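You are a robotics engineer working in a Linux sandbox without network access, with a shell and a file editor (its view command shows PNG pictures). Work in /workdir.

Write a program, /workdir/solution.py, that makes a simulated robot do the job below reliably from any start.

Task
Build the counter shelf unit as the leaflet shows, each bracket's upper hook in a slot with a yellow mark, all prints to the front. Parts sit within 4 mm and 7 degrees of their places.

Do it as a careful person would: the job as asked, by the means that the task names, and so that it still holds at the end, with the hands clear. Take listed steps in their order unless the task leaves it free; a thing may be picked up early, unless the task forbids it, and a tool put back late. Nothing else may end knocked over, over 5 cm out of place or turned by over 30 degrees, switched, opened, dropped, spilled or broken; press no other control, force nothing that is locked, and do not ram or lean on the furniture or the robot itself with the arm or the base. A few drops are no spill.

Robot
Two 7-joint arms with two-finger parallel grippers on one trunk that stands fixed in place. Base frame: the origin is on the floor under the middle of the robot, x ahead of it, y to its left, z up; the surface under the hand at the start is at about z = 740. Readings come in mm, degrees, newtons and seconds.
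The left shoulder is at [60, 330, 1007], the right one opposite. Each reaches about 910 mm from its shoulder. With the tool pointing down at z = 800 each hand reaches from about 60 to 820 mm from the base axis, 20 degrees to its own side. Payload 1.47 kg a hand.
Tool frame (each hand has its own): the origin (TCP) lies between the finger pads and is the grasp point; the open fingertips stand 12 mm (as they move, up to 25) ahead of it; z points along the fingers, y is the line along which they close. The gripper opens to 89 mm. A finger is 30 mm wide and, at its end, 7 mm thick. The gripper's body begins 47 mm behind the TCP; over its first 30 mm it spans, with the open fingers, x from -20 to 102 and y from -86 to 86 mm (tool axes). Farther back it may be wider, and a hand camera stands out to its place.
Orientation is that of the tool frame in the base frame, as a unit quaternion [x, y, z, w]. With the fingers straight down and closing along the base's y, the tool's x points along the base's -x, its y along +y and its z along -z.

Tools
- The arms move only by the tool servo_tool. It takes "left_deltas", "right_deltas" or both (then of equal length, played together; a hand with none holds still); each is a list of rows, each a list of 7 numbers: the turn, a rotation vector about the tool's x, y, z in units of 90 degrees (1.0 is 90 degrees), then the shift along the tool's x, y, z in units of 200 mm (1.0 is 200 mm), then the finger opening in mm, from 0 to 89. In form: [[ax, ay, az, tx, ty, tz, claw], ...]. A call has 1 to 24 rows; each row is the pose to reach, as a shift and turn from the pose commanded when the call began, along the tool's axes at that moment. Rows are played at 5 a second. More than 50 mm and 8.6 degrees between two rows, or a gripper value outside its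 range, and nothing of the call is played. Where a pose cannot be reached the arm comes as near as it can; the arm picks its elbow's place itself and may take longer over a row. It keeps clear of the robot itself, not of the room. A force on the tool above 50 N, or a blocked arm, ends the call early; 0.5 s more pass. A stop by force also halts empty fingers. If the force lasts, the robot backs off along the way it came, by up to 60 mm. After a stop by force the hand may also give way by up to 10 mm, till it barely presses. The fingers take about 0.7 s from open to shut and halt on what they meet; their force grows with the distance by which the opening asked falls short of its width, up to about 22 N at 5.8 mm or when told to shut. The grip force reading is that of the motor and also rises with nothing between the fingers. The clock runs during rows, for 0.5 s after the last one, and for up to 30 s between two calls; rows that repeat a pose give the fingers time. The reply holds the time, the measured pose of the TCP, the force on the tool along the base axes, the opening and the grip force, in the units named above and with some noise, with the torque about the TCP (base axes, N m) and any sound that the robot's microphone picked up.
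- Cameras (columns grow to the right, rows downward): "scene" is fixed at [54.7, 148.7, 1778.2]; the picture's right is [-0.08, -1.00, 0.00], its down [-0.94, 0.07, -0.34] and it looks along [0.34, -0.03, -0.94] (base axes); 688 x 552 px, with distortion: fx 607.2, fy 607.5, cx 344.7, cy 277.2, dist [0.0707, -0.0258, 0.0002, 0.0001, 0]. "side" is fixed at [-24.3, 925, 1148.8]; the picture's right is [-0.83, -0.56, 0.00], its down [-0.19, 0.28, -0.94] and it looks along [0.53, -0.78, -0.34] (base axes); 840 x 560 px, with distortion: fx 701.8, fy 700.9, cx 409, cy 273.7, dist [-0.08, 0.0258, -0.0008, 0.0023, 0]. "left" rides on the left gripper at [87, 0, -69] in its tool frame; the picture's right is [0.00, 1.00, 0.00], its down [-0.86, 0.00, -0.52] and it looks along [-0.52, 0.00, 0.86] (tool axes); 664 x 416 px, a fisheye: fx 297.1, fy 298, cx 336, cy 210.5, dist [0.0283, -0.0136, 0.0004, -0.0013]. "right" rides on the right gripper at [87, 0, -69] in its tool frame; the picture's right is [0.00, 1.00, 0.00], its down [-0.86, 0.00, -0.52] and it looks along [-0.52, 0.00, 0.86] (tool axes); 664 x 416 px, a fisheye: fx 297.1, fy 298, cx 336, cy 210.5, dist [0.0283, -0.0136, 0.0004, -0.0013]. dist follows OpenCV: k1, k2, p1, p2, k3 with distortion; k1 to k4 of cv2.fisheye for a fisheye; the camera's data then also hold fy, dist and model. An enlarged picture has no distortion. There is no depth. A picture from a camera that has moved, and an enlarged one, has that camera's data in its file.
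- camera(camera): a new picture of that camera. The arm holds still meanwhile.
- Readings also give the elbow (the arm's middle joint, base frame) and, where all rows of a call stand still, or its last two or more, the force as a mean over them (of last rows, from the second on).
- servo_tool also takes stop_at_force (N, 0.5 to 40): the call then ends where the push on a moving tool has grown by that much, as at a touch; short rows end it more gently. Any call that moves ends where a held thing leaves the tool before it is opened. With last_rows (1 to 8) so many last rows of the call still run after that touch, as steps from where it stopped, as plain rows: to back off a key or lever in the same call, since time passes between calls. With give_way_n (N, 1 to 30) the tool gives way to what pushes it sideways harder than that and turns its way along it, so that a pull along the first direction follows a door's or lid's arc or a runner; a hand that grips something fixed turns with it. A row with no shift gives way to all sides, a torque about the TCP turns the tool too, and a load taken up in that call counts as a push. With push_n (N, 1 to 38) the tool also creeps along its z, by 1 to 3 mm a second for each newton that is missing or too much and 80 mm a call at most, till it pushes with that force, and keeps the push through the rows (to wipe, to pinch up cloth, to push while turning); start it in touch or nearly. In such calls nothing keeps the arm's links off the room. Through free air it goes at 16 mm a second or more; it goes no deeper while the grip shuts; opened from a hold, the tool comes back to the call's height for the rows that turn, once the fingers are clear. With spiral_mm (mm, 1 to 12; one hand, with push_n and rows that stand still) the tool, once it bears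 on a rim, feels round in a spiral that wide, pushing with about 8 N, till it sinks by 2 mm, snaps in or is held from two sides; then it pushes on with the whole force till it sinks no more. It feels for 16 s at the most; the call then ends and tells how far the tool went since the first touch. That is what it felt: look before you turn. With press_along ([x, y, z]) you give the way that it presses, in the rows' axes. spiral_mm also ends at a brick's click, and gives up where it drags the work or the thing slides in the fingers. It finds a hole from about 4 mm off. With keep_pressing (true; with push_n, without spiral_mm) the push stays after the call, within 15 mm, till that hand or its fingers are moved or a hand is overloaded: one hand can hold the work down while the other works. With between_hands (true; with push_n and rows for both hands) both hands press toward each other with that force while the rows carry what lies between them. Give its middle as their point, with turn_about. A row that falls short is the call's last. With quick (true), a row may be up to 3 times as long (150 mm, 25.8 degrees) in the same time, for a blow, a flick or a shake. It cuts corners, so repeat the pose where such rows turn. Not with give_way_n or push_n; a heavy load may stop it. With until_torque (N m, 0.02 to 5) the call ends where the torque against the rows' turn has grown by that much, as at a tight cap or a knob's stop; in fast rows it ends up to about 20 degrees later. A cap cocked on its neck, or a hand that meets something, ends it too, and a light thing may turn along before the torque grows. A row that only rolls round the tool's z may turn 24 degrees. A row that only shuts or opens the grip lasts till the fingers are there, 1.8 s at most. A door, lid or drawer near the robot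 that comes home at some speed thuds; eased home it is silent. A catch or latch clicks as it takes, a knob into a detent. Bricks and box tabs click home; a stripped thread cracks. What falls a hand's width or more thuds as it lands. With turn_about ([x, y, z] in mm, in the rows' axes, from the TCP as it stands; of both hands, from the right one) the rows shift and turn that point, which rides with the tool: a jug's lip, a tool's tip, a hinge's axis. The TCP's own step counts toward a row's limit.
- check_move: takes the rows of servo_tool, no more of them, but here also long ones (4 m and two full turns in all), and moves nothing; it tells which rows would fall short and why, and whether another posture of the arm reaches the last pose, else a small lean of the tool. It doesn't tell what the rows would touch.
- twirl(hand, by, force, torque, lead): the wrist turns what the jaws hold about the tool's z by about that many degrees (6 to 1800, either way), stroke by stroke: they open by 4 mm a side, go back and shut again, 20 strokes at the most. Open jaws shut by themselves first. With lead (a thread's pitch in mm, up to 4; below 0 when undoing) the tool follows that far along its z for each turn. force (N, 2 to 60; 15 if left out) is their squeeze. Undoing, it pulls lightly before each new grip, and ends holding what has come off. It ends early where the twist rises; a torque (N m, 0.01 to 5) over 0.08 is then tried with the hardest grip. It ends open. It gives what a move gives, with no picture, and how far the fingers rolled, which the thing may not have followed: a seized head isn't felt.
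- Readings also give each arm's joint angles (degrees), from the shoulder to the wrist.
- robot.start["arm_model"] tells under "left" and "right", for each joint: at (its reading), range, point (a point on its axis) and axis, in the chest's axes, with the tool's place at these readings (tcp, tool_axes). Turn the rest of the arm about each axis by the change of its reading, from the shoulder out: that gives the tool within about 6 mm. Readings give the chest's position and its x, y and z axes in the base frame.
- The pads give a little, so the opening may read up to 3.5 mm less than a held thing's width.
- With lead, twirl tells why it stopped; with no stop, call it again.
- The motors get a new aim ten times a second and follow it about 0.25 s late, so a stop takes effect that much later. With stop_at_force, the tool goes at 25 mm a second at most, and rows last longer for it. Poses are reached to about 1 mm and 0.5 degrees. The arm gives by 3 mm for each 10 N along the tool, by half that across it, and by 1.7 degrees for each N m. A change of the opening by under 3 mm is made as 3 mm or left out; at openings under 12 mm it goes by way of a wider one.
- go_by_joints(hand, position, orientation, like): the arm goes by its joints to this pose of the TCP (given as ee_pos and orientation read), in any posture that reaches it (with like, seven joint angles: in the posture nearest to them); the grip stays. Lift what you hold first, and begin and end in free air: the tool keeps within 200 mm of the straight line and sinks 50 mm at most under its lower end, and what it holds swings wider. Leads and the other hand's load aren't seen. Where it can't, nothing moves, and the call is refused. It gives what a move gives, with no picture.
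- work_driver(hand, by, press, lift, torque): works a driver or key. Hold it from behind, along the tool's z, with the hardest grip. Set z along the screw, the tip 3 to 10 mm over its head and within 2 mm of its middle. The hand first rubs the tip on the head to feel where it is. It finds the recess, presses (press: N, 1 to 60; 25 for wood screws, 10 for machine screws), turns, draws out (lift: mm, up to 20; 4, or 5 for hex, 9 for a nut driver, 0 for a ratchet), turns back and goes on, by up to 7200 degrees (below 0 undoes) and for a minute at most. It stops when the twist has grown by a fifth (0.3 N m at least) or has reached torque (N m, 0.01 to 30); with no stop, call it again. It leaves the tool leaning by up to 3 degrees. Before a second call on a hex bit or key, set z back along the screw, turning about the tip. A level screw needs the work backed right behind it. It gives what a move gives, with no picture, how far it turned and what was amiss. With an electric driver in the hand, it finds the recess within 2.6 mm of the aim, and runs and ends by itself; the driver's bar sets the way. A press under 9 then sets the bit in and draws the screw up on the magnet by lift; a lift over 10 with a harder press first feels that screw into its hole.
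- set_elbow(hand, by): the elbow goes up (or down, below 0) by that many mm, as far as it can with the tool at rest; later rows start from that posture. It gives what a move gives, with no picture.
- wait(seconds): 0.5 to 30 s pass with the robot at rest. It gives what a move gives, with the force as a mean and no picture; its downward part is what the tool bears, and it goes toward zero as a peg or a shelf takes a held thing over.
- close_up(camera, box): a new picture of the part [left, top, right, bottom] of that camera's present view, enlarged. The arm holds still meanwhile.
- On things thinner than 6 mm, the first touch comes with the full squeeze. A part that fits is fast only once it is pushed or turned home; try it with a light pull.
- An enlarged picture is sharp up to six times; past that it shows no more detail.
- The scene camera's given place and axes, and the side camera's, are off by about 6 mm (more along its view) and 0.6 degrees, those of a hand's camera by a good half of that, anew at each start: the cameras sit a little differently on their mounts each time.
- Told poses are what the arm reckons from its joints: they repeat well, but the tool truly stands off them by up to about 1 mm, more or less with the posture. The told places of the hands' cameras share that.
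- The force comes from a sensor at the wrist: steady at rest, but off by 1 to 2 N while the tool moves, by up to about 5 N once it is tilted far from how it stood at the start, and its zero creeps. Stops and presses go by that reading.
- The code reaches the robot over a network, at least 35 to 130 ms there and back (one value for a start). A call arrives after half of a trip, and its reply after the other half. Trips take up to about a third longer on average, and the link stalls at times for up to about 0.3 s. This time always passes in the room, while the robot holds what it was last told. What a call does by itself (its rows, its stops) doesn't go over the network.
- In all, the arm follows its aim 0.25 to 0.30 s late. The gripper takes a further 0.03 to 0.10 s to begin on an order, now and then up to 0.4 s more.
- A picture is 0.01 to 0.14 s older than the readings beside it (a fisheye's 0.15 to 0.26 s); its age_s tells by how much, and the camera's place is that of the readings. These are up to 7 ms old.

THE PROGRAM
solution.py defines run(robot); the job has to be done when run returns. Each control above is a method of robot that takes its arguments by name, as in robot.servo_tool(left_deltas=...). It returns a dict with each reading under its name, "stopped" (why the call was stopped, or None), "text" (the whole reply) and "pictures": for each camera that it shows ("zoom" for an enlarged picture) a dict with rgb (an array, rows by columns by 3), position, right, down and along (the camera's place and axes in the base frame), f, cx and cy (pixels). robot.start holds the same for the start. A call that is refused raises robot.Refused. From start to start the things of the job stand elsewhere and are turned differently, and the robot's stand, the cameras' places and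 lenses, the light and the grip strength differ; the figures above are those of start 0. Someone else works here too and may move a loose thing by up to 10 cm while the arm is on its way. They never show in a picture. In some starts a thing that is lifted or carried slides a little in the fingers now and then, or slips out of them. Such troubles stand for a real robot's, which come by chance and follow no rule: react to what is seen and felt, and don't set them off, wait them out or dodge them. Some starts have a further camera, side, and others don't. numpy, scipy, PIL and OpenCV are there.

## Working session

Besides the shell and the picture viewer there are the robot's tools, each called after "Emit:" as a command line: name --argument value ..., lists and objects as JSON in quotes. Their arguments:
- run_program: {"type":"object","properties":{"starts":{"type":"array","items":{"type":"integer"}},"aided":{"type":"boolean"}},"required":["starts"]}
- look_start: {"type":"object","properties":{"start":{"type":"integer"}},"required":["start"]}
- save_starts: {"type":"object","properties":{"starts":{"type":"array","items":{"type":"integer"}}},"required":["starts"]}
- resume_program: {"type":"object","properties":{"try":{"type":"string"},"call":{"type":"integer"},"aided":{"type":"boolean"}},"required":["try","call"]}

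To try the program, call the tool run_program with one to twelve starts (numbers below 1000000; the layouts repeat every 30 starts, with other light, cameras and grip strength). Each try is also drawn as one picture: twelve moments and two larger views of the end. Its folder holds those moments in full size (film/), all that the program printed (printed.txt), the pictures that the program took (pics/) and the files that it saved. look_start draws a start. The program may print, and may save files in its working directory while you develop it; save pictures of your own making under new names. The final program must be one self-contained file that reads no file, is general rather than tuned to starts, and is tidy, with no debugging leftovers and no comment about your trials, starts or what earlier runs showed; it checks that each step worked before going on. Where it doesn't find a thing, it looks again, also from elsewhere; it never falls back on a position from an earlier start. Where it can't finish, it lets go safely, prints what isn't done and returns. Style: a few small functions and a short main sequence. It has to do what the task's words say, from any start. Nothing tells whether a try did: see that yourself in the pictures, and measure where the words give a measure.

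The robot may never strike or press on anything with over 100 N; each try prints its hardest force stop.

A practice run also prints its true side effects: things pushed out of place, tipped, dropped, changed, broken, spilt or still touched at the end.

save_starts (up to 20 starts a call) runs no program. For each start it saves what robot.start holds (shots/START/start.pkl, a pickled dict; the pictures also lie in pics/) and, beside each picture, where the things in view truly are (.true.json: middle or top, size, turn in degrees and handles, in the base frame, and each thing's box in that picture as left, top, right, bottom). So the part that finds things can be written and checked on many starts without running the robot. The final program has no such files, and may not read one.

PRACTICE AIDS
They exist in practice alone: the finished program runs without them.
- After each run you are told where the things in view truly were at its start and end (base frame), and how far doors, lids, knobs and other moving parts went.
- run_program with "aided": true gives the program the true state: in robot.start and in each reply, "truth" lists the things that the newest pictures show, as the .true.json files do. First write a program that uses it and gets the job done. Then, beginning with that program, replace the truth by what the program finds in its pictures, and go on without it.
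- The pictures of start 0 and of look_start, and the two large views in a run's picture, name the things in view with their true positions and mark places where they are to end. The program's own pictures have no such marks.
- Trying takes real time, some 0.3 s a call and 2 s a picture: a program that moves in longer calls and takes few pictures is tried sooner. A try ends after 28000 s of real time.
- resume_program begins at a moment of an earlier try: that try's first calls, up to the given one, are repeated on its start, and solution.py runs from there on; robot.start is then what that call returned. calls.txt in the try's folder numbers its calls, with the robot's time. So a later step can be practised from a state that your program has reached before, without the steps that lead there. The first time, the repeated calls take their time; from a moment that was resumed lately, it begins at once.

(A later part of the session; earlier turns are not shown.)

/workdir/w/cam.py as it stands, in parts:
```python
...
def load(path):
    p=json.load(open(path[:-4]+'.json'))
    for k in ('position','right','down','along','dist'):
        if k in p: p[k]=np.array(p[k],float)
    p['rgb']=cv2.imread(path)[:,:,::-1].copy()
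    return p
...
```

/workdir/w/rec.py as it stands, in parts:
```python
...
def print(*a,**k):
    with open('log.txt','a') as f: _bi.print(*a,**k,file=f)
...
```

```bash
cd /workdir && cat src/g_bench.py src/h_grasp.py
```

```text
# ---------------------------------------------------------------- the bench

SURVEY = [(380, -300, 0), (610, -280, 0), (600, -30, 0), (380, -50, 0), (170, -170, 60),
          (380, 460, 0), (610, 430, 0), (610, 170, 0), (380, 200, 0), (170, 130, -60)]
NEAR_EDGE = np.array([(0, -400, 0), (0, 400, 0)])
GAZES = np.array([pose(rz=side) @ pose(rx=roll) @ tool_pose((0, 0, 0), 0, lean)
                  for side in range(0, 360, 20) for lean in range(-40, 71, 10) for roll in (-30, -15, 0, 15, 30)])


class Bench:
    """The hands, and what is known of the things before them."""

    def __init__(self, robot):
        self.hands = [Hand(robot, "left"), Hand(robot, "right")]
        self.hands[0].mate, self.hands[1].mate = self.hands[::-1]
        self.loose, self.built, self.fixed = [], [], []
        self.area, self.floor = NEAR_EDGE, TABLE + POST_TOP

    def things(self):
        return self.loose + self.built + self.fixed

    def holder(self):
        return next((hand for hand in self.hands if hand.load), None)

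    def missing(self, counts):
        """How many things of each kind are not accounted for."""
        there = [t.kind for t in self.things() + [hand.load for hand in self.hands if hand.load]]
        return {kind: count - there.count(kind) for kind, count in counts.items() if count > there.count(kind)}

    def relief(self, hand=None, without=None):
        """What a hand has to keep clear of; that takes in the other hand while it holds something."""
        afloat = apply(hand.mate.pose, hand.mate.points()) if hand and hand.mate.load else None
        return Relief([t for t in self.things() if t is not without], self.area, self.floor, afloat)

    def travel(self, hand, goal):
        """Bring a hand through free air to a pose, or as near as it gets."""
        for _ in range(2):
            arrived = hand.play(route(hand, goal, self.relief(hand)))
            if hand.stopped:
                raise Trouble("the hand was stopped on its way")
            hand.raise_elbow()
            if arrived:
                break

    def withdraw(self, hand, way, least=0):
        """Draw a hand back in a straight line until it is clear."""
        poses = [pose(*way * (least + more)) @ hand.pose for more in range(0, 200, 10)]
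        merit = crowding(hand, poses, hand.points(), self.relief(hand)).clip(1) + 5 * (strain(hand, poses) > 1)
        hand.move(poses[merit.argmin()], 5, stop_at_force=12)

    def park(self, hand):
        if norm(vector(inv(hand.home) @ hand.pose)) > 10:
            self.travel(hand, hand.home)
            hand.untwist()

    def go(self, hand, goal):
        """Travel, with the other hand out of the way."""
        self.park(hand.mate)
        self.travel(hand, goal)

    def overview(self, shift=0.0):
        """Pictures of the table from above, each taken by the free hand that gets there more easily."""
        views = []
        for x, y, side in SURVEY:
            goal = tool_pose((x - abs(shift) / 2, y + shift, 1160), side, 25)
            hand = min(self.hands, key=lambda h: (bool(h.load), -h.side * y))
            if hand.side * y > 0 or strain(hand, goal)[0] < 0.9:
                hand.claw = 89.0
                self.go(hand, goal)
                views.append(hand.look())
        return views

    def gaze(self, hand, target, azimuth, slope, side=None, mate_path=None):
        """An easy pose whose camera sees a point from about the given direction, or None."""
        relief, points = self.relief(), hand.points()
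        for steeper, far in sorted(itertools.product((0, 10, 20, 30), (280, 340, 410, 480)), key=lambda c: 8 * c[0] + c[1]):
            back = (pose(rz=azimuth) @ pose(ry=-min(slope + steeper, 88)))[:3, 0]
            sight = -back @ GAZES[:, :3, :3] @ CAMERA[:3, :3]
            framed = (np.abs(sight[:, 0]) < 0.45) & (sight[:, 1] > -0.4) & (sight[:, 1] < 0.03) & (sight[:, 2] > 0)
            poses, sight = GAZES[framed], sight[framed]
            poses[:, :3, 3] = target + far * back - poses[:, :3, :3] @ CAMERA[:3, 3]
            turn, effort = poses[:, :3, 0] @ (hand.pose if side is None else pose(rz=side))[:3, 0], strain(hand, poses)
            cost = 2 * effort + (3 if side is not None else 0.5) * (1 - turn) + poses[:, 2, 2] - 6 * sight[:, 2]
            good = (effort < 0.8) & (np.abs(hand.posture(poses)[4]) < 160)
            good &= arm_gap(hand, poses, hand.mate.home if mate_path is None else mate_path) > 240
            best = poses[good][np.argsort(cost[good])[:25]]
            best = best[crowding(hand, best, points, relief) == 0] if len(best) else best
            if len(best):
                return best[0]
        return None

    def close_ups(self, thing):
        """Two close-ups of a thing by the nearer free hand, from its two sides if they can be reached."""
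        hand = min(self.hands, key=lambda h: (bool(h.load), norm(thing.middle() - h.shoulder) - 60 * h.side))
        views = []
        for turn in (20, 200, -30, 150, 90, -90):
            goal = self.gaze(hand, thing.middle(), heading(thing.pose[:3, 1]) + turn, 50) if len(views) < 2 else None
            if goal is not None:
                self.go(hand, goal)
                views.append(hand.look(thing.corners()))
        return views

    def peer(self, hand, thing, focus):
        """Close-ups of a thing near some points, from either side of where the hand is, without turning it."""
        start, relief, points = hand.pose, self.relief(hand), hand.points()
        along = unit(np.cross(UP - 0.3 * start[:3, 2], start[:3, 1]))
        axes = np.transpose([along, start[:3, 1], np.cross(start[:3, 1], along)])
        edges = apply(thing.pose, thing.shape.edges.mean(1))
        edges = edges[np.all((edges > focus.min(0) - 1) & (edges < focus.max(0) + 1), 1)][::3]

        def merit(tool):
            view = hand.view(tool)
            seen = view.sees(edges, [thing, *hiders(thing, self.things())]).mean()
            return seen / norm(view.camera()[:3, 3] - focus.mean(0)) / (1 + norm(tool[:3, 3] - start[:3, 3]) / 300)

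        views = []
        for side in SIDES:
            shifts = itertools.product((-130, -65, 0, 65), (45 * side, 80 * side), (0, 40, 90))
            poses = np.array([pose(*axes @ shift) @ start for shift in shifts])
            poses = poses[(strain(hand, poses) < 1) & (crowding(hand, poses, points, relief) <= 1)]
            self.travel(hand, max(poses, key=merit, default=start))
            views.append(hand.look(focus))
        self.travel(hand, start)
        return views

    def post_watcher(self, hand, path):
        """Bring the other hand to where it sees, from the side of one finger, what a hand holds along a path."""
        watcher, loads = hand.mate, [Thing(hand.load.kind, tool @ hand.load.pose) for tool in path]
        target = np.mean([load.middle() for load in loads], 0)

        def merit(tool):
            view = watcher.view(tool)
            seen = [view.sees(apply(load.pose, load.shape.edges[::5, 0]), [load, *self.things()]).mean() for load in loads]
            ray = view.camera()[:3, 3] - target
            return np.mean(seen) * (0.3 + abs(unit(ray) @ hand.pose[:3, 1])) / np.sqrt(norm(ray))

        azimuths = heading(hand.pose[:3, 1]) + np.array([-65, -45, -22, 0, 22, 45, 65]) + RANDOM.uniform(-8, 8)
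        poses = [self.gaze(watcher, target, azimuth, 30, mate_path=path) for azimuth in (*azimuths, *azimuths + 180)]
        poses = [tool for tool in poses if tool is not None]
        if poses:
            self.travel(watcher, max(poses, key=merit))


def find_base(bench, views):
    """Find the base, and with it whatever has been built on it."""
    found = [fit(base, nearest_views(views, base, 5), bench.built[1:], leeway(base, 4, 2)) for base in bench.built[:1]]
    if not found or found[0].match < FOUND:
        found += best_apart(find_resting(views, "base", 1, []), 1, [])
    if found:
        base = max(found, key=lambda t: t.match)
        bench.built = bench.built or [base]
        if base.match > FOUND and distance(base, bench.built[0]) > 4:
            move = base.pose @ inv(bench.built[0].pose)
            for thing in bench.built:
                thing.pose = move @ thing.pose


def count_parts(bench, views, seat):
    """Keep the loose things that the views still show and look for the rest; once work is on at a seat, anywhere."""
    find_base(bench, views)
    for thing in list(bench.loose):
        found = fit(thing, nearest_views(views, thing, 5), hiders(thing, bench.things()), leeway(thing, 2, 1))
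        if not thing.match or found.match < 0.38 or distance(found, thing) > 6:
            bench.loose.remove(thing)
            print("   gone", thing.kind, found.match, distance(found, thing))  #D
    for kind, count in bench.missing({**RACKS, **PARTS}).items():
        found = find_resting(views, kind, count, bench.things())
        if seat and kind in PARTS:
            found += find_strays(views, kind, count, bench.things())
        if seat and kind == seat.kind:
            part = seat.seen(nearest_views(views, seat.filled(), 5), bench.things())
            found += [(part.match + 0.1, part)]
        bench.loose += best_apart(found, count, bench.loose + bench.built)
    bench.area = np.vstack([bench.area, *(t.corners() for t in bench.built + bench.loose if t.kind not in RACKS)])
    bench.floor = TABLE + POST_TOP * ("upright" in bench.missing(PARTS))
    print([(t.kind[:3], round(t.match, 2), *t.middle().round().astype(int).tolist()) for t in bench.things()], bench.missing(PARTS))  #D


def look_round(bench, views, seat=None):
    """Count the parts, with more pictures from other places as long as any are missing."""
    for shift in np.array([0, 70, -70]) + (RANDOM.uniform(-25, 25) if seat else 0):
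        if shift or not views:
            views += bench.overview(shift)
        count_parts(bench, views, seat)
        if bench.built and not bench.missing(PARTS):
            break


def seat_camera(bench, hand, views):
    """Learn how a camera sits on its hand by looking at the base from all round."""
    base = Thing("base", bench.built[0].pose)
    views = [view for view in views if view.hand is hand and view.sees(base.corners(), []).all()]
    away = heading(base.middle() - hand.shoulder)
    for spin, azimuth in ((-130, -150), (-45, -100), (45, 100), (130, 150)):
        goal = bench.gaze(hand, base.middle(), away + azimuth, 65, away + spin)
        if goal is not None:
            bench.go(hand, goal)
            views.append(hand.look(base.corners()))
    calibrate(hand, base, views, bench.loose)
    bench.built[0].pose = base.pose


def take_stock(bench):
    """Find the base, the leaflet and every part: roughly at first, and anew once the cameras' seats are known."""
    for hand in bench.hands:
        hand.shift((0, 0, 1130 - hand.pose[2, 3]))
    views = []
    for shift in (0, 70, -70):
        if not bench.built:
            views += bench.overview(shift)
            count_parts(bench, views, None)
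    if not bench.built:
        raise Trouble("the base is not to be seen")
    bench.fixed = [find_leaflet(views, bench.built[0], bench.things())]
    for hand in bench.hands:
        seat_camera(bench, hand, views)
    bench.loose, bench.area = [], NEAR_EDGE
    look_round(bench, views)
    bench.fixed = [find_leaflet(views, bench.built[0], bench.built + bench.loose)]

# ---------------------------------------------------------------- grasps and seats

class Grasp:
    """Fingers that straddle a part from a point on its border, their lowest corner that deep.

    They may come at it rolled about their width; the part then swings into line as they shut."""

    def __init__(self, border, depth, side, lean, width, play, cost=0.0, roll=0):
        tip = border @ tool_pose((0, 0, 15 * abs(np.sin(np.radians(lean))) - depth), side, lean)
        self.pose, self.depth, self.width = tip @ pose(z=-fingertip(width)), depth, width
        self.aim = tip @ pose(z=-depth / 2, rx=roll) @ pose(z=depth / 2 - fingertip(width))
        self.wedge = depth * abs(np.sin(np.radians(roll)))
        self.claw, self.cost = min(round(width + play + self.wedge), 89), cost + abs(lean) / 25 + abs(roll) / 15


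@functools.cache
def grasps_from_above(kind):
    """The grasps with which a part is best set into its place."""
    top = SHAPES[kind].bounds[1, 2]
    if kind == "upright":
        return [Grasp(pose(z=top), 48, side, lean, 34 if side % 180 else 20, 26, 0.5 * bool(side % 180))
                for side in (0, 90, 180, 270) for lean in range(-30, 61, 10)]
    if kind == "shelf":
        return [Grasp(pose(0, y, 30), 14, side, lean, 80, 9, -y / 20)
                for y in (0, -8, -15) for side in (90, 270) for lean in range(-20, 21, 5)]
    depths, middle, shifts, steepest = {
        "fence": ([13], 0, (0, 20, 45), 20), "divider": ([19], 0, (0, 10), 40), "bracket": ([20], -48, (0, 12), 40),
        "panel": ([38, 29, 20, 14], 0, (0, 20, 40, 55), 35), "header": ([38], 0, (0, 20, 40, 60), 40)}[kind]
    return [Grasp(pose(middle + x, 0, top), depth, side, lean, 4 if kind == "header" else 3, 13 if depths[0] < 25 else 20,
                  abs(x) / 25 + (depths[0] - depth) / 6)
            for depth in depths for x in {*shifts, *np.negative(shifts)} for side in (0, 180)
            for lean in range(-steepest, steepest + 1, 5)]


@functools.cache
def grasps_anyhow(kind):
    """Further grasps for a part that lies down: across its width, and round any stretch of its border."""
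    if kind == "shelf":
        return []
    if kind == "upright":
        return [Grasp(pose(z=z, rz=face) @ pose(y=-10, rx=90), 19, side, lean, 20 if face % 180 else 34, 20, abs(z - 116) / 60, roll)
                for z in (70, 116, 160) for face in range(0, 360, 90) for side in (90, 270)
                for lean in (-30, 0, 30) for roll in (-25, 0, 25)]
    (x0, y0, z0), (x1, y1, z1) = SHAPES[kind].boxes[0] if kind == "header" else SHAPES[kind].bounds
    middle, half, thick = pose((x0 + x1) / 2, 0, (z0 + z1) / 2), np.array([x1 - x0, z1 - z0]) / 2, y1 - y0
    spots = {"bracket": [(29, 0)], "divider": [(0, 90), (-17, 0), (17, 0)], "panel": []}.get(kind, [(x, 0) for x in range(-75, 76, 25)])
    grasps = [Grasp(middle @ pose(x, rz=face) @ pose(y=y0, rx=90), thick + deeper, way + side, 0, round(2 * half[int(not way)], 1), 12,
                    abs(x) / 60 - deeper / 10)
              for x, way in spots for face in (0, 180) for side in (0, 180) for deeper in (0, 6)]
    for edge in range(4):
        length, reach = half if edge % 2 == 0 else half[::-1]
        for x, depth, side, lean, roll in itertools.product(np.linspace(-length, length, int(length / 15) + 2), (14, 26), (0, 180),
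                                                           (-45, -20, 0, 20, 45), (-45, -25, 0, 25, 45)):
            border = middle @ pose(ry=90 * edge) @ pose(x, 0, reach)
            grasps.append(Grasp(border, depth, side, lean, thick, 14, abs(x) / 90 + (26 - depth) / 12, roll))
    body = skin(SHAPES[kind].boxes, 5)
    return [grasp for grasp in grasps if purchase(kind, inv(grasp.pose)) > 200
            and gaps(apply(inv(grasp.aim), body), finger_boxes(grasp.claw)).min() > 3]


@functools.cache
def face_points(kind):
    return skin(SHAPES[kind].boxes, 3)


def purchase(kind, load):
    """About how many square mm of a part, given in the tool's frame, lie between the pads."""
    x, _, z = apply(load, face_points(kind)).T
    return 4 * np.sum((np.abs(x) < 15) & (np.abs(z - 7) < 18.5))


def symmetries(kind):
    """The ways round in which a part is just the same."""
    return flips(kind) if kind in ("panel", "divider") else [np.eye(4)]


class Seat:
    """A part's place: a pose over one carrier or between two.

    The way in lists x, y, z and cant from that pose: where the hand waits, the mouth, any corners, and home."""

    SPREADS = {"base": (1.5, 1.5, 0.8, 0.1, 0.1, 0.4), "upright": (1.2, 1.2, 0.8, 0.5, 0.5, 1.2), "shelf": (2, 2, 2, 1.5, 0.6, 0.7),
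               "panel": (1.5, 1.5, 3, 0.6, 0.6, 0.5), "header": (2, 2, 3, 1.5, 1, 0.6), "bracket": (1.5, 1.5, 3, 2, 2, 3),
               "fence": (2, 1.5, 3, 2, 1, 0.6), "divider": (2, 1.5, 3, 2, 2, 1.5)}

    def __init__(self, name, carriers, offset, way, height=0.0):
        self.name, self.kind, self.carriers, self.offset, self.height = name, name.split()[-1], carriers, offset, height
        self.way, self.part = np.array(way, float), None

    def pose(self):
        points = [apply(t.pose, (0, 0, self.height)) for t in self.carriers]
        along = points[1] - points[0] if len(points) > 1 else self.carriers[0].pose[:3, 0]
        return pose(*np.mean(points, 0), rz=heading(along)) @ self.offset

    def filled(self):
        return Thing(self.kind, self.pose())

    def seen(self, views, things):
        """The part in the seat as the views show it, with no match at all if it is not home."""
        found = fit(self.filled(), views, hiders(self.filled(), things), self.SPREADS[self.kind])
        note(self.filled(), found, views, "seated")  #D
        found.match *= bool(np.all(np.abs(vector(inv(self.pose()) @ found.pose)) < (6, 4, 4, 6, 4, 4)))
        return found

    def tool(self, load, stop):
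        """The tool's pose that brings a load, given in the tool's frame, to a stop on the way."""
        return self.pose() @ pose(*stop[:3], ry=stop[3]) @ inv(load)

    def reached(self, hand):
        """The shift from the seat at which the hand holds its load."""
        return apply(inv(self.pose()), hand.held()[0].pose[:3, 3])

    def nudge(self, hand, by, step, force):
        """Shift the load along the seat's axes; False if it meets something."""
        return hand.shift(self.pose()[:3, :3] @ by, step, stop_at_force=force)

    def focus(self, carrier):
        """The corners of the space in which the part meets a carrier."""
        if carrier.kind == "upright":
            return apply(carrier.pose, list(itertools.product((-25, 25), (-25, 25), (self.height - 50, self.height + 15))))
        return self.filled().corners(25)


# ---------------------------------------------------------------- choosing hands and grasps

def burden(hand, poses, claw, relief):
    """The cost of holding the hand at these poses; infinite if it cannot."""
    if (effort := strain(hand, poses).max()) > 1 or crowding(hand, poses, bare_hand(claw), relief).max() == 3:
        return np.inf
    spin, broken = np.abs(hand.posture(poses)[4]).max(), crowding(hand, poses, bare_hand(claw, 45), relief).max()
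    shun = sum(5 * np.exp(-norm(vector(inv(bad) @ poses[0]) / [90, 90, 90, 20, 20, 20]) ** 2) for bad in hand.shunned)
    return 3 * effort ** 3 + (0, 0.2, 1.5, 9)[broken] + max(0, spin - 150) / 30 + shun


def taking_cost(hand, part, grasp, relief):
    tool = part.pose @ grasp.aim
    if tool[2, 2] > -0.1:
        return np.inf
    return grasp.cost + burden(hand, [tool, tool @ pose(z=-30), tool @ pose(z=-70), pose(z=70) @ tool], grasp.claw, relief)


def setting_cost(hand, seat, load, claw, relief):
    """The cost of setting a load, given in the tool's frame, and that load named the better way round for it."""
    def cost(named):
        poses = [seat.tool(named, stop) for stop in ((0, 0, 0, 0), *seat.way[:-1], (0, 0, 45, 0))]
        return burden(hand, poses, claw, relief) if poses[0][2, 2] < 0.1 else np.inf

    return min(((cost(load @ turn), load @ turn) for turn in symmetries(seat.kind)), key=lambda option: option[0])


def settings(bench, seat):
    """For each hand, the grasps from above with which it can set a part, cheapest first."""
    relief = bench.relief()
    costs = {hand: [(setting_cost(hand, seat, inv(grasp.pose), grasp.claw, relief)[0], grasp) for grasp in grasps_from_above(seat.kind)]
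             for hand in bench.hands}
    return {hand: sorted((c for c in options if c[0] < np.inf), key=lambda c: c[0] + c[1].cost) for hand, options in costs.items()}


def takeovers(kind, load, claw, options):
    """Of grasps with their costs, those that leave room for a hand that holds the load; with the load named to suit."""
    giver = np.vstack([BODY, finger_boxes(claw)])
    for (cost, grasp), turn in itertools.product(options, symmetries(kind)):
        tool = load @ turn @ grasp.pose
        if tool[2, 2] < 0.53 and norm(tool[:3, 3]) > 30:
            passes = (pose(z=ahead) @ tool @ pose(z=-back) for ahead, back in ((0, 0), (0, 25), (0, 55), (25, 0), (55, 0)))
            if all(gaps(apply(place, bare_hand(grasp.claw, -1)), giver).min() > 5 for place in passes):
                yield cost + grasp.cost, grasp, load @ turn


def meeting(giver, tool, claw, relief):
    """An easy pose for the giver, at which the other hand can come to a pose in the giver's frame; None if there is none."""
    poses = np.tile(np.eye(4), (4000, 1, 1))
    poses[:, :3, :3], poses[:, :3, 3] = Rotation.random(4000, RANDOM).as_matrix(), RANDOM.uniform((330, -90, 1000), (540, 90, 1200), (4000, 3))
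    arms = (giver, poses), (giver.mate, poses @ tool), (giver.mate, poses @ tool @ pose(z=-130))
    costs = sum(strain(hand, path) + (np.abs(hand.posture(path)[4]) / 150) ** 4 + 0.5 * path[:, 2, 2] for hand, path in arms)
    heels = [(path @ pose(z=-247))[:, 1, 3] for _, path in arms]
    for k in np.argsort(costs + 9 * (giver.side * (heels[0] - heels[1]) < 200))[:60]:
        if all(strain(hand, path[k])[0] < 0.8 and not crowding(hand, path[k], points, relief)[0]
               for (hand, path), points in zip(arms, (giver.points(), *[np.vstack([bare_hand(claw), 2 * LIMB])] * 2))):
            return poses[k]
    return None


def onward_cost(hand, seat, grasp, relief, options):
    """The cost of getting a part from a grasp into its seat: directly, or by way of the other hand."""
    load = inv(grasp.pose)
    handed = next(takeovers(seat.kind, load, grasp.claw, options[hand.mate][:150]), (8,))[0] + 4
    return min(handed, setting_cost(hand, seat, load, grasp.claw, relief)[0] + 2)


def choose(bench, seat):
    """The part, hand and grasp that get a seat filled most easily.  A part that has fallen goes first."""
    options, plans, whole = settings(bench, seat), [], bench.relief()
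    if not any(options.values()):
        raise Trouble(f"the place of the {seat.name} is out of reach")
    for part in sorted((t for t in bench.loose if t.kind == seat.kind), key=at_rest):
        relief, extra = bench.relief(without=part), 30 * at_rest(part)
        plans += [(extra + cost + taking_cost(hand, part, grasp, relief), part, hand, grasp)
                  for hand in bench.hands for cost, grasp in options[hand]]
        if min((plan[0] for plan in plans), default=np.inf) > extra + 12:
            takes = [(taking_cost(hand, part, grasp, relief), hand, grasp)
                     for hand in bench.hands for grasp in grasps_from_above(seat.kind) + grasps_anyhow(seat.kind)]
            plans += [(extra + cost + onward_cost(hand, seat, grasp, whole, options), part, hand, grasp)
                      for cost, hand, grasp in sorted(takes, key=lambda take: take[0])[:25] if cost < np.inf]
    cost, *plan = min(plans, key=lambda plan: plan[0], default=(np.inf,))
    if cost == np.inf:
        raise Lost(f"no {seat.kind} is within reach")
    print(" plan", plan[1].name, round(cost, 1), vector(plan[2].pose), plan[2].claw, plan[2].wedge)  #D
    return plan


def choose_takeover(bench, giver, seat):
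    """A grasp for the other hand, to set the part with or else to give it back with; the load named to suit; the meeting."""
    options, relief = settings(bench, seat), bench.relief()

    def with_return():
        for grasp in sorted((g for g in grasps_anyhow(seat.kind) + grasps_from_above(seat.kind) if not g.wedge), key=lambda g: g.cost):
            for _, _, load in takeovers(seat.kind, giver.load.pose, giver.grasp.claw, [(0, grasp)]):
                if onward_cost(giver.mate, seat, grasp, relief, options) < 12:
                    yield 0, grasp, load

    for _, grasp, load in itertools.chain(takeovers(seat.kind, giver.load.pose, giver.grasp.claw, options[giver.mate]), with_return()):
        place = meeting(giver, load @ grasp.pose, grasp.claw, relief)
        if place is not None:
            return grasp, load, place
    raise Trouble(f"the {seat.kind} cannot be handed over")
```

```bash
cd /workdir && cat src/i_work.py src/j_job.py w/rec.py
```

```text
# ---------------------------------------------------------------- taking and setting

def refit(thing, views, others, spread):
    """Move a thing to where the views show it, if they take in its place at all."""
    found = fit(thing, views, others, spread)
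    note(thing, found, views)  #D
    if 0 < found.match < FOUND:
        thing.match = 0.0
        raise Lost(f"the {thing.kind} is not where it was")
    thing.pose = found.pose


def right_way_round(part, turns, views, others, spread):
    """Of the part turned in several ways, the one that suits the views and has its print where it belongs."""
    guesses = [Thing(part.kind, part.pose @ turn) for turn in turns]
    fits = [fit(guess, views, others, spread(guess)) for guess in guesses]
    print("  inspect", part.kind, [(round(t.match, 2), round(float(printed(t, views, others)), 2)) for t in fits])  #D
    return max(fits, key=lambda t: t.match + printed(t, views, others) + 0.02 * (t is fits[0]))


def inspect(bench, part):
    """Look at a loose part from both sides and settle which way round it is."""
    views, others, turns = bench.close_ups(part), hiders(part, bench.things()), flips(part.kind)
    if at_rest(part):
        turns = turns[:len(turns) // 2]
    elif len(symmetries(part.kind)) > 1:
        turns = [max(turns, key=lambda turn: (part.pose @ turn)[2, 2])]
    part.pose = right_way_round(part, turns, views, others, lambda t: leeway(t, 4, 10 if t.kind == "upright" else 2)).pose
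    refit(part, views, others, leeway(part, 1, 1))
    if part.kind == "upright":
        part.marks = np.max([part.marks, *(yellowness(part, view, others) for view in views)], 0)
    part.inspected = True


def seize(bench, hand, part, grasp):
    """Bring the fingers round a part and shut them.  Gives the part's pose in the tool's frame."""
    def tool(back):
        return part.pose @ grasp.aim @ pose(z=-back)

    hand.claw, hand.grasp, others = grasp.claw, grasp, hiders(part, bench.things())
    bench.travel(hand, tool(70))
    refit(part, bench.peer(hand, part, part.corners()), others, leeway(part, 3, 1.5))
    hand.close_in(tool(grasp.depth + 15))
    refit(Thing(part.kind, part.pose), [hand.look(part.corners())], others, leeway(part, 0.7, 0.5))
    if hand.move(tool(4), 4, stop_at_force=6):
        hand.move(tool(-6 if grasp.depth < 10 else 0), 2, stop_at_force=5)
    if norm(apply(inv(hand.pose), tool(0)[:3, 3]).clip((-9, -9, 0))) > 4:
        let_go(bench, hand, -hand.pose[:3, 2])
        raise Trouble(f"the fingers did not get round the {part.kind}")
    if hand.stopped:
        hand.move(hand.pose @ pose(z=fingertip(grasp.claw) - fingertip(grasp.width) - 1))
    hand.grip(0)
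    off = vector(inv(hand.pose) @ tool(0)) * [1, 0, 1, 0, 1, 0]
    print("  gripped", hand.opening, hand.force, off)  #D
    if not -min(4, grasp.width / 2) < hand.opening - grasp.width < min(3, grasp.width / 2) + grasp.wedge:
        part.match = 0.0
        let_go(bench, hand, -hand.pose[:3, 2])
        raise Lost(f"the {part.kind} is not between the fingers")
    return pose(*off) @ inv(grasp.pose)


def take(bench, hand, part, grasp):
    """Grip a loose part and lift it out.  One that had fallen has to be looked at again in the hand."""
    bench.park(hand.mate)
    held = seize(bench, hand, part, grasp)
    bench.loose.remove(part)
    hand.load, part.inspected, part.pose = part, at_rest(part), held
    rises = [pose(z=up) @ hand.pose for up in range(50, 320, 15)]
    clear = rises[np.argmax(crowding(hand, rises, apply(held, skin(part.shape.boxes)), bench.relief()) < 3)]
    if not hand.move(clear, 4, stop_at_force=12) and hand.stopped:
        let_go(bench, hand, -hand.pose[:3, 2])
        raise Lost(f"the {part.kind} did not come along")


def let_go(bench, hand, way):
    hand.load = None
    hand.grip(hand.grasp.claw)
    bench.withdraw(hand, way, hand.grasp.depth + 25)


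def slack(hand, stiff):
    """How far a load may have slid in the fingers, in its own axes; stiff is what the pads allow."""
    pinched = np.abs(hand.load.pose[1, :3]) > 0.7
    return np.r_[np.where(pinched, stiff, 1.6), np.where(pinched, 0.9, 0.7 * stiff)]


def hand_over(bench, giver, seat):
    """Let the other hand look at the part and, if it lies as was thought, take it over."""
    taker, (grasp, giver.load.pose, place) = giver.mate, choose_takeover(bench, giver, seat)
    bench.go(giver, place)
    taker.claw, part = grasp.claw, giver.held()[0]
    bench.travel(taker, part.pose @ grasp.pose @ pose(z=-130))
    views = bench.peer(taker, part, part.corners(25))
    found = locate(part, views, [], slack(giver, 0.6))
    found = right_way_round(found, flips(part.kind)[:4 if part.kind == "fence" else 1], views, [], lambda t: leeway(t, 1, 1))
    note(part, found, views, "shown")  #D
    if found.match < FOUND:
        raise Trouble(f"the {part.kind} is not to be seen in the fingers")
    giver.load.pose, giver.load.inspected = inv(giver.pose) @ found.pose, True
    fitting = [load for _, _, load in takeovers(part.kind, giver.load.pose, giver.grasp.claw, [(0, grasp)])]
    if norm(found.corners() - part.corners(), axis=1).max() < 35 and fitting and np.allclose(fitting[0], giver.load.pose):
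        giver.load.pose = seize(bench, taker, found, grasp)
        taker.load = giver.load
        let_go(bench, giver, -giver.pose[:3, 2])


def watch(bench, hand, seat):
    """See with the other hand how the part lies in the fingers, against its carriers; whether it has slid or turned."""
    part, things = hand.held()[0], bench.things()
    view = hand.mate.look(np.vstack([part.corners(8), *map(seat.focus, seat.carriers)]))
    fits = [fit(c, [view], [part, *hiders(c, things)], (2, 2, 2, 0.05, 0.05, 0.05)) for c in seat.carriers]
    for c, found in zip(seat.carriers, fits):  #D
        note(c, found, [view], "ref")  #D
    errors = [found.middle() - c.middle() for c, found in zip(seat.carriers, fits) if found.match > FOUND]
    view.tool = pose(*-np.sum(errors, 0) / len(errors)) @ view.tool if errors else view.tool
    found = locate(part, [view], things, slack(hand, 0.03))
    note(part, found, [view], "held")  #D
    hand.load.inspected = not 0 < found.match < FOUND - 0.07
    moved = found.match > FOUND and norm(found.corners() - part.corners(), axis=1).max() > 1.6
    if moved:
        hand.load.pose = inv(hand.pose) @ found.pose
    return moved


def ready(bench, hand, seat):
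    """Whether the hand holds its part firmly, in a known way, and so that it can set it."""
    cost, _ = setting_cost(hand, seat, hand.load.pose, hand.grasp.claw, bench.relief())
    return hand.load.inspected and cost < np.inf and purchase(seat.kind, hand.load.pose) > 120


def line_up(hand, seat):
    """Close in on the mouth of a seat in short steps, each of which takes out some of the sideways error."""
    mouth, out = seat.way[1, :3], unit(seat.way[0, :3] - seat.way[1, :3])
    hand.close_in(seat.tool(hand.load.pose, seat.way[1] + np.r_[14 * out, 0]), hand.load.pose[:3, 3])
    for gap in (10, 7, 4.5, 2, 0):
        off = mouth + gap * out - seat.reached(hand)
        if not seat.nudge(hand, 0.45 * off + 0.55 * (off @ out) * out, 1.5, 2.5):
            break
    print("   at", seat.reached(hand))  #D


def advance(hand, seat, last, stop):
    """Bring the load along one leg of a seat's way.  Where it meets a rim, tap round for the gap."""
    def left():
        return (stop[:3] - seat.reached(hand)) @ way

    way = unit(stop[:3] - last[:3])
    across, least, taps = np.linalg.svd(way[None])[2][1:], np.inf, 0
    while left() > 0 and taps < 8:
        if seat.nudge(hand, way * min(left(), 13), 1.0, 2.5) and left() > 1.5:
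            seat.nudge(hand, way * left(), 4 if left() > 40 else 1.5, 5)
        print("  felt", stop, "at", seat.reached(hand), hand.force)  #D
        if left() < 3.5 - min(stop[2], 0):
            break
        if left() < least - 2.5:
            least, middle, taps = left(), seat.reached(hand), 0
        taps += 1
        aside = 0.8 * taps ** 0.5 * np.array([np.cos(2.4 * taps), np.sin(2.4 * taps)])
        seat.nudge(hand, -2 * way, 2, 7)
        seat.nudge(hand, (aside + across @ (middle - seat.reached(hand))) @ across, 2, 4)
    return taps < 8


def feel_in(hand, seat):
    """Follow the seat's way in by touch, as far as the load goes."""
    for last, stop in zip(seat.way[1:], seat.way[2:]):
        if stop[3] != last[3]:
            pivot = seat.pose() @ pose(*seat.reached(hand))
            hand.move(pivot @ pose(ry=stop[3] - last[3]) @ inv(pivot) @ hand.pose, stop_at_force=7)
        if not advance(hand, seat, last, stop):
            break


def draw_out(hand, seat):
    for last, stop in zip(seat.way[::-1], seat.way[-2::-1]):
        advance(hand, seat, last, stop)


def put(bench, hand, seat):
    """Set what the hand holds into its seat, and let go only once it is seen to be home."""
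    hand.load.pose = setting_cost(hand, seat, hand.load.pose, hand.grasp.claw, bench.relief())[1]
    bench.go(hand, seat.tool(hand.load.pose, seat.way[0]))
    for carrier in seat.carriers:
        refit(carrier, bench.peer(hand, carrier, seat.focus(carrier)), hiders(carrier, bench.things()), Seat.SPREADS[carrier.kind])
    bench.post_watcher(hand, [seat.tool(hand.load.pose, stop) for stop in seat.way[[0, 1, -1]]])
    for _ in range(4):
        watch(bench, hand, seat)
        if not ready(bench, hand, seat):
            raise Trouble(f"the {seat.kind} has slid too far in the fingers")
        line_up(hand, seat)
        if not watch(bench, hand, seat):
            feel_in(hand, seat)
            watch(bench, hand, seat)
            if np.all(np.abs(seat.reached(hand)) < (4, 4, 3.5)):
                break
        draw_out(hand, seat)
    else:
        raise Trouble(f"the {seat.name} does not go in")
    part, part.pose = hand.load, seat.pose()
    bench.loose.append(part)
    let_go(bench, hand, UP)
    bench.park(hand.mate)
    if not accept(bench, seat, part, bench.peer(hand, part, part.corners())):
        raise Lost(f"the {seat.name} is not in its place")


def accept(bench, seat, part, views):
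    """Count a loose part as built in if the views show it home in the seat."""
    found = seat.seen(views, [t for t in bench.things() if t is not part])
    if found.match > FOUND:
        seat.part, part.pose = part, found.pose
        bench.loose.remove(part)
        bench.built.append(part)
    return seat.part is not None


def fetch(bench, seat):
    """Get a part for the seat into a hand, looked over and held so that it can be set."""
    while not bench.holder():
        part, hand, grasp = choose(bench, seat)
        if part.inspected or at_rest(part) and len(symmetries(part.kind)) > 1:
            take(bench, hand, part, grasp)
        else:
            inspect(bench, part)
    for _ in range(5):
        if ready(bench, bench.holder(), seat):
            return bench.holder()
        hand_over(bench, bench.holder(), seat)
    raise Trouble(f"the {seat.kind} is not held so that it can be set")


def recover(bench, seat, trouble):
    """Draw the hands back after a trouble.  If something has gone astray, find out where everything is now."""
    hands = sorted(bench.hands, key=lambda hand: bool(hand.load))
    for hand in hands:
        hand.shunned += [] if isinstance(trouble, Lost) else [hand.pose]
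        bench.withdraw(hand, -hand.pose[:3, 2] if hand.mate.load else UP)
    for hand in sorted(hands, key=lambda hand: bool(hand.load) or -hand.pose[2, 3]):
        bench.travel(hand, hand.home) if False else None
    if isinstance(trouble, Lost):
        look_round(bench, [], seat)
        for part in [t for t in bench.loose if t.kind == seat.kind and not at_rest(t)]:
            if not (distance(part, seat.filled()) < 10 and accept(bench, seat, part, bench.close_ups(part))):
                inspect(bench, part)


def fill(bench, seat):
    """Fill a seat; after any trouble, recover and try again."""
    trouble = None
    for _ in range(8):
        try:
            if trouble:
                recover(bench, seat, trouble)
            if not seat.part:
                put(bench, fetch(bench, seat), seat)
            return
        except Trouble as caught:
            print(f"{seat.name}: {caught}")
            trouble = caught
    raise Trouble(f"the {seat.name} could not be set")

# ---------------------------------------------------------------- the job

def marked_slots(posts):
    marked = SLOTS[np.maximum(*[post.marks for post in posts]) > 0.8]
    if len(marked) != 2:
        raise Trouble("the two yellow marks are not to be seen")
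    return marked


def leaflet(bench):
    """The seats in the leaflet's order; each is worked out once those before it are filled."""
    def drop(depth):
        return [(0, 0, depth + 28, 0), (0, 0, depth + 3, 0), (0, 0, -4, 0)]

    base = bench.built[0]
    yield Seat("bottom fence", [base], pose(0, -104.9, 23), drop(12))
    sockets = [Seat(f"{name} upright", [base], pose(side * POST, 0, FLOOR), drop(35))
               for side, name in zip(SIDES, ("left", "right"))]
    yield from sockets
    posts = [seat.part for seat in sockets]
    for name, depth in (("lower", 197), ("upper", 100)):
        way = [(0, 0, depth + up, 1.6) for up in (30, 6, -20)] + [(0, 0, -4, 0)]
        yield Seat(f"{name} panel", posts, pose(z=-depth), way, POST_TOP)
    for name, slot in zip(("lower", "upper"), marked_slots(posts)):
        for side, post in zip(("left", "right"), posts):
            way = [(-38, 0, 7.4, 0), (-12, 0, 7.4, 0), (1.2, 0, 7.4, 0), (1.2, 0, -4, 0)]
            yield Seat(f"{name} {side} bracket", [post], pose(0, -10, 5.8, rz=90), way, slot)
        shelf = Seat(f"{name} shelf", posts, pose(0, -57.7, -6.2), [(0, -20, 38, 0), (0, 0, 15, 0), (0, 0, -4, 0)], slot)
        yield shelf
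        yield Seat(f"{name} fence", [shelf.part], pose(0, -40.9, 17.4), drop(13))
        for side, x in (("left", -35), ("right", 35)):
            yield Seat(f"{name} {side} divider", [shelf.part], pose(x, 2.5, 18, rz=90), drop(12))
    yield Seat("header", posts, pose(z=-12), drop(12), POST_TOP)


def run(robot):
    bench = Bench(robot)
    begin(bench)  #D
    take_stock(bench)
    for seat in leaflet(bench):
        mark(bench, seat)  #D
        fill(bench, seat)
    for hand in bench.hands:
        bench.park(hand)

# ---- dev recorder
import pickle as _pk, time as _tm, builtins as _bi, traceback as _tb
def print(*a,**k):
    with open('log.txt','a') as f: _bi.print(*a,**k,file=f)
np.set_printoptions(precision=2,suppress=True,linewidth=200)
_LOG=[]; _TRUTH=[None]; _TAG=['']; _FITS=[]; _B=[None]
_look0=Hand.look
def _look(self,at=None):
    v=_look0(self,at); v.index=len(_LOG)
    _LOG.append(dict(pic={k:x for k,x in v.picture.items() if k!='rgb'},hand=self.name,tool=v.tool,opening=self.opening,blocks=list(v.blocks),mload=(self.mate.load.kind,self.mate.pose@self.mate.load.pose) if self.mate.load else None,mount=self.mount.copy(),joints=self.joints,tag=_TAG[0],truth=_TRUTH[0],load=(self.load.kind,self.load.pose) if self.load else None,call=SPY.n))
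    _pk.dump(_LOG,open('views.pkl','wb')); return v
Hand.look=_look
def note(thing,found,views,tag=''):
    print('  fit',tag,thing.kind,'%.2f'%found.match,vector(inv(thing.pose)@found.pose),'v',[v.index for v in views])
    _FITS.append(dict(kind=thing.kind,before=thing.pose,after=found.pose,match=found.match,views=[v.index for v in views],tools=[v.tool for v in views],tag=tag,seat=_TAG[0],things=[(t.kind,t.pose) for t in _B[0].things() if t is not thing]))
    _pk.dump(_FITS,open('fits.pkl','wb'))
def begin(bench): _B[0]=bench; _TAG[0]='survey'
def mark(bench,seat):
    _TAG[0]=seat.name
    if seat.name=='bottom fence': print([(t.kind[:3],round(t.match,2)) for t in bench.things()],[h.mount for h in bench.hands])
    print('==',seat.name,'call',SPY.n,'t',SPY.time,'cpu %.0f'%_tm.process_time())
    st=lambda L:[(t.kind,t.pose,t.inspected,t.marks) for t in L]
    _pk.dump(dict(call=SPY.n,start=dict(arm_model=SPY.start['arm_model'],pictures={h.name:{k:x for k,x in h.lens.items() if k!='rgb'} for h in bench.hands}),loose=st(bench.loose),built=st(bench.built),fixed=st(bench.fixed),area=bench.area,hands=[(h.mount,h.claw) for h in bench.hands]),open('state_%s.pkl'%seat.name.replace(' ','_'),'wb'))
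class _Spy:
    def __init__(s,r): s.r=r; s.start=r.start; s.Refused=r.Refused; s.n=0; s.time=0
    def __getattr__(s,k):
        f=getattr(s.r,k)
        def g(**kw):
            r=f(**kw); s.n+=1; s.kw=kw; s.time=r.get('time',s.time); s.last=r
            if r.get('truth'): _TRUTH[0]=r['truth']
            if r.get('stopped'): print('   [%d] stop: %s'%(s.n,r['stopped'][:80]))
            return r
        return g
_run0=run
def run(robot):
    global SPY
    SPY=_Spy(robot); t=_tm.time(); c=_tm.process_time()
    _pk.dump(robot.start.get('truth'),open('truth.pkl','wb'))
    try: _run0(SPY)
    except Exception as e: print(_tb.format_exc()[-900:]); _bi.print('EXC',_TAG[0],repr(e)[:150])
    finally: print('calls',SPY.n,'sim',SPY.time,'real %.0f cpu %.0f'%(_tm.time()-t,_tm.process_time()-c))
cv2.setNumThreads(1)
try:
    import ctypes as _ct
        _d=_ct.CDLL(_l)
        for _n in ('openblas_set_num_threads','scipy_openblas_set_num_threads64_','scipy_openblas_set_num_threads','openblas_set_num_threads64_'):
            if hasattr(_d,_n): getattr(_d,_n)(1)
except Exception: pass
```

```bash
cd /workdir && cat w/ed.py w/plan30.py w/res.py w/st.py w/fnd.py w/t5.py w/vf.py w/aid.py w/lg.sh; python3 - <<'E'
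import pickle,glob,numpy as np
np.set_printoptions(precision=2,suppress=True,linewidth=200)
for f in sorted(glob.glob('/workdir/runs/027_*/state_lower_panel.pkl')):
    s=pickle.load(open(f,'rb'))
    for k,p,i,m in s['built']:
        if k=='upright': print(f[14:26],m)
E
```

```text
def sub(f,pairs):
    s=open('/workdir/src/'+f).read()
    for a,b in pairs:
        assert s.count(a)==1,(f,a,s.count(a)); s=s.replace(a,b)
    open('/workdir/src/'+f,'w').write(s)
def between(f,a,b,new):
    s=open('/workdir/src/'+f).read(); i=s.index(a); j=s.index(b,i) if b else len(s)
    open('/workdir/src/'+f,'w').write(s[:i]+new+s[j:])
exec(open('/workdir/w/dev.py').read()); exec(open('/workdir/w/aid.py').read())
import time
class Rb: pass
def marked_slots(p): return 104,192
def make(s):
    r=Rb(); r.start=pickle.load(open(f'/workdir/shots/{s}/start.pkl','rb')); b=Bench(r)
    T=[thing_of(t) for t in layout_truth(s)]
    f=[t for t in T if t.kind=='fence'][0]; T+=[Thing('fence',f.pose@pose(y=d)) for d in (-43,43)]
    b.built=[t for t in T if t.kind=='base']; b.loose=[t for t in T if t.kind!='base']; m=b.built[0].middle()
    x=max(m[0]+150,max(t.corners()[:,0].max() for t in T if abs(t.middle()[1]-m[1])<230)+10)
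    b.fixed=[Thing('leaflet',pose(x,m[1],740,rz=-90))]; b.area=np.vstack([t.corners() for t in T]+[[(0,-400,0),(0,400,0)]]); return b
if __name__=='__main__':
  for s in map(int,sys.argv[1].split(',')):
    b=make(s); line=''; t0=time.time()
    for seat in leaflet(b):
        parts=[t for t in b.loose if t.kind==seat.kind]
        if parts:
            p=direct_plan(b,parts,seat)
            if p[0]<np.inf: line+=' %s%s%.0f'%(seat.kind[0],p[2].name[0].upper(),p[0]); b.loose.remove(p[1])
            else:
                r=b.relief(); line+=' [%s set %s]'%(seat.name,['%.0f'%min(setting_cost(h,seat,g,r)[0] for g in grasps_from_above(seat.kind)) for h in b.hands]); b.loose.remove(parts[0])
        else:
            r=b.relief(); line+=' hdr%s'%(['%.0f'%min(setting_cost(h,seat,g,r)[0] for g in grasps_from_above(seat.kind)) for h in b.hands])
        seat.part=Thing(seat.kind,seat.pose()); b.built.append(seat.part)
    print(s,'%d'%heading(b.built[0].pose[:2,0]),line,'%.0fs'%(time.time()-t0),flush=True)
"""res.py RUN START seat_name [xN] : dev build that resumes at the mark of that seat"""
import sys,pickle,glob,base64,zlib,numpy as np,subprocess
run,s,name=int(sys.argv[1]),int(sys.argv[2]),sys.argv[3]; D=f'/workdir/runs/{run:03d}_start{s}'
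d=pickle.load(open(f'{D}/state_{name}.pkl','rb'))
if 'start' not in d:
    st=pickle.load(open(f'/workdir/shots/{s%30}/start.pkl','rb')); V=pickle.load(open(D+'/views.pkl','rb'))
    d['start']=dict(arm_model=st['arm_model'],pictures={h:next(v['pic'] for v in V if v['hand']==h) for h in('left','right')})
def plain(x):
    if isinstance(x,np.ndarray): return ('A',x.tolist())
    if isinstance(x,np.generic): return x.item()
    if isinstance(x,dict): return {k:plain(v) for k,v in x.items()}
    if isinstance(x,(list,tuple)): return [plain(v) for v in x]
    return x
src=''.join(open(f).read() for f in sorted(glob.glob('/workdir/src/*.py')))
src+=f'''
_STATE={plain(d)!r}
def _un(x):
    if isinstance(x,tuple): return np.array(x[1])
    if isinstance(x,dict): return {{k:_un(v) for k,v in x.items()}}
    if isinstance(x,list): return [_un(v) for v in x]
    return x
def restore(robot):
    d=_un(_STATE); st=dict(robot.start); st.update(d['start']); robot.n=d['call']
    for p in st['pictures'].values(): p['rgb']=np.zeros((416,664,3),np.uint8)
    st['stopped']=None; robot.start=st; b=Bench(robot)
    def mk(L):
        out=[]
        for k,p,i,m in L:
            t=Thing(k,p); t.inspected,t.marks=i,m; out.append(t)
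        return out
    b.loose,b.built,b.fixed,b.area=mk(d['loose']),mk(d['built']),mk(d['fixed']),d['area']
    for h,(m,c) in zip(b.hands,d['hands']): h.mount,h.claw=m,c
    begin(b); it=leaflet(b)
    for t in b.built[1:]+[None]:
        seat=next(it); seat.part=t
    return b,seat,it
UNTIL={sys.argv[5].replace('_',' ') if len(sys.argv)>5 else None!r}
def run(robot):
    bench,seat,rest=restore(robot)
    for seat in itertools.chain([seat],rest):
        if seat.name==UNTIL: break
        mark(bench,seat); fill(bench,seat)
    else:
        for hand in bench.hands: bench.park(hand)
'''
if len(sys.argv)>4 and sys.argv[4]!='-': src+=open(f'/workdir/w/{sys.argv[4]}.py').read()
open('/workdir/solution.py','w').write(src+open('/workdir/w/rec.py').read()); compile(open('/workdir/solution.py').read(),'s','exec')
print('resume',D.split('/')[-1],'call',d['call'])
__name__='x'
exec(open('/workdir/w/vf.py').read())
class Rb: pass
def state(run,s,name):
    r=Rb(); r.start=pickle.load(open(f'/workdir/shots/{s%30}/start.pkl','rb')); b=Bench(r)
    d=pickle.load(open(f'/workdir/runs/{run:03d}_start{s}/state_{name}.pkl','rb'))
    def mk(L):
        out=[]
        for k,p,i,m in L:
            t=Thing(k,p); t.inspected,t.marks=i,m; out.append(t)
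        return out
    b.loose,b.built,b.fixed,b.area=mk(d['loose']),mk(d['built']),mk(d['fixed']),d['area']
    for h,(m,c) in zip(b.hands,d['hands']): h.mount,h.claw=m,c
    it=leaflet(b)
    for t in b.built[1:]+[None]:
        seat=next(it); seat.part=t
    return b,seat
"""finder check on recorded surveys: fnd.py k n [cal]"""
__name__='x'; NMAX=20
exec(open('/workdir/w/vf.py').read()); exec(open('/workdir/w/aid.py').read()); cv2.setNumThreads(1)
import time,os
runs=[d for d in sorted(glob.glob('/workdir/runs/02[2367]_*')) if os.path.exists(d+'/truth.pkl') and os.path.exists(d+'/views.pkl')][int(sys.argv[1])::int(sys.argv[2])]
for d in runs:
    run,s=int(d.split('/')[-1][:3]),int(d.split('start')[-1]); V,H=runviews(run,s); t0=time.time()
    if len(sys.argv)>3:
        for v in V: H[v.log['hand']].mount=v.log['mount']
        L=pickle.load(open(d+'/views.pkl','rb'))
        for l in L[18:]: H[l['hand']].mount=l['mount']
    V=V[:10]; T=pickle.load(open(d+'/truth.pkl','rb')) or layout_truth(s); T=[thing_of(t) for t in T]
    found=[]
    for kind,count in [(r,1) for r in RACKS]+list(COUNTS.items()): found+=find_all(V,kind,count,found)
    line='%d %.0fs'%(s,time.time()-t0)
    for kind,count in [(r,1) for r in RACKS]+list(COUNTS.items()):
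        f=[t for t in found if t.kind==kind]; e=[min([norm(t.middle()-u.middle()) for u in f] or [999]) for t in T if t.kind==kind]
        line+=' %s%s%.2f'%(kind[:2],'' if len(f)==count else '[%d MISSING]'%(count-len(f)),min([t.merit for t in f] or [0]))+('/%.0f'%max(e) if e else '')+('!!' if e and max(e)>9 else '')
    print(line,flush=True); pickle.dump([(t.kind,t.pose) for t in found],open(f'/workdir/pics/found{s}.pkl','wb'))
__name__='x'; exec(open('/workdir/w/vf.py').read()); exec(open('/workdir/w/aid.py').read()); import time
ims=[]
for s,i0,kind,name in ((98,58,'panel','upper_panel'),(100,68,'panel','upper_panel'),(107,47,'upright','right_upright')):
    V,F=loadrun(27,s); d=pickle.load(open(f'runs/027_start{s}/state_{name}.pkl','rb'))
    V=V[-10:]
    known=[Thing(k,p) for k,p,_,_ in d['loose']+d['built']+d['fixed'] if not(k==kind=='upright' and p[2,3]<745)]+[Thing(*x) for x in pickle.load(open(f'pics/found{s}.pkl','rb')) if x[0] in RACKS]
    print(s,[(t['centre'],t.get('tilt')) for t in V[-1].log['truth'] if kind in t['name']])
    t0=time.time(); R=find_strays(V,kind,1,known,d['area']); print('%.0fs'%(time.time()-t0),[(t.middle().round(),t.merit,np.degrees(np.arccos(t.pose[2,2])).round()) for t in R])
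    if R: ims+=[draw(v,R,known,gain=1.3) for v in nearest_views(V,R[0],3)]
grid(ims,'pics/a.png',3,1)
"""vf.py run start fitidx,fitidx.. [scale] : draws fits"""
exec(open('/workdir/w/dev.py').read())
def loadrun(run,s):
    V,H=runviews(run,s); d=glob.glob(f'/workdir/runs/{run:03d}_start{s}')[0]
    for v in V: H[v.log['hand']].mount=v.log['mount']
    return V,pickle.load(open(d+'/fits.pkl','rb'))
def show(V,F,idx,out='pics/vf.png',cols=3,scale=.8,which='after'):
    ims=[]
    for k in idx:
        f=F[k]; t=Thing(f['kind'],f[which]); o=hiders(t,[Thing(*x) for x in f['things']])
        for i in f['views']:
            v=V[i]; v.tool=f['tools'][f['views'].index(i)] if 'tools' in f else v.tool
            im=draw(v,[t],o,gain=1.5)
            cv2.putText(im,'%d v%d %s %.2f'%(k,i,f['kind'],f['match']),(5,18),0,.6,(0,255,255),2); ims.append(im)
    grid(ims,out,cols,scale)
if __name__=='__main__':
    V,F=loadrun(int(sys.argv[1]),int(sys.argv[2]))
    if len(sys.argv)<4:
        for k,f in enumerate(F): print(k,f['seat'],f['tag'],f['kind'],'%.2f'%f['match'],f['views'])
    else: show(V,F,[int(k) for k in sys.argv[3].split(',')],scale=float(sys.argv[4]) if len(sys.argv)>4 else .8)
"""truth -> Things (dev only)"""
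KIND={'shelf base':'base','slotted upright':'upright','back panel':'panel','shelf bracket':'bracket','shelf divider':'divider','metal shelf':'shelf','price fence':'fence'}
def thing_of(t):
    k=KIND.get(t['name'],'header' if 'header' in t['name'] else None)
    if k is None: return None
    P=pose(*t['centre'],rz=t['yaw']+(90 if k=='bracket' else 0))
    T=Thing(k,P@pose(*-SHAPES[k].bounds.mean(0))); T.truth=t; return T
def layout_truth(s):
    out=[]
    for f in glob.glob(f'/workdir/shots/{s%30}/pics/*.true.json')+glob.glob(f'/workdir/shots/{s%30}/*.true.json'):
        d=json.load(open(f)); d=d if isinstance(d,list) else d.get('things',d)
        for t in d:
            if not any(o['name']==t['name'] and norm(np.subtract(o['centre'],t['centre']))<3 for o in out): out.append(t)
    return out
#!/bin/bash
f=$(printf "/workdir/runs/%03d_start$2/log.txt" $1)
if [ -n "$4" ]; then sed -n "/== $3/,/== $4/p" $f; else sed -n "/== $3/,\$p" $f; fi | grep -v '^    [^ ]\|^     *[~^]\|Traceback' | sed 's/  */ /g; s/\[ /[/g; s/ \]/]/g; s/stopped in row//; s/the force on the tool changed by as much as was.*/F/; s/File "solution.py", line//' | cut -c1-200
027_start100 [0.04 0.01 2.06 0.01 0.01 0.   2.32 0.01]
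027_start100 [ 0.02  0.01  2.31  0.02  0.01 -0.    2.37 -0.  ]
027_start104 [0.05 0.03 2.38 0.   0.   0.   2.32 0.02]
027_start104 [ 0.05  0.04  2.33  0.01  0.   -0.    2.58  0.  ]
027_start105 [0.01 0.01 2.26 0.   0.01 0.03 2.36 0.  ]
027_start105 [ 0.    0.    2.54  0.04  0.04  0.04  2.52 -0.  ]
027_start106 [0.07 0.08 2.03 0.01 0.   0.   2.15 0.  ]
027_start106 [ 0.02  0.03  1.32  0.    0.   -0.    1.41 -0.  ]
027_start97/ [0.07 0.05 2.32 0.   0.   0.   2.39 0.  ]
027_start97/ [0.02 0.03 2.29 0.02 0.01 0.01 2.28 0.01]
027_start98/ [ 0.04  0.03  2.72  0.    0.   -0.    2.65  0.  ]
027_start98/ [ 0.03  0.02  2.41  0.    0.   -0.    2.3  -0.  ]
027_start99/ [0.07 0.03 2.45 0.   0.   0.01 2.25 0.  ]
027_start99/ [ 0.02  0.01  2.24 -0.    0.   -0.    1.48  0.  ]
```

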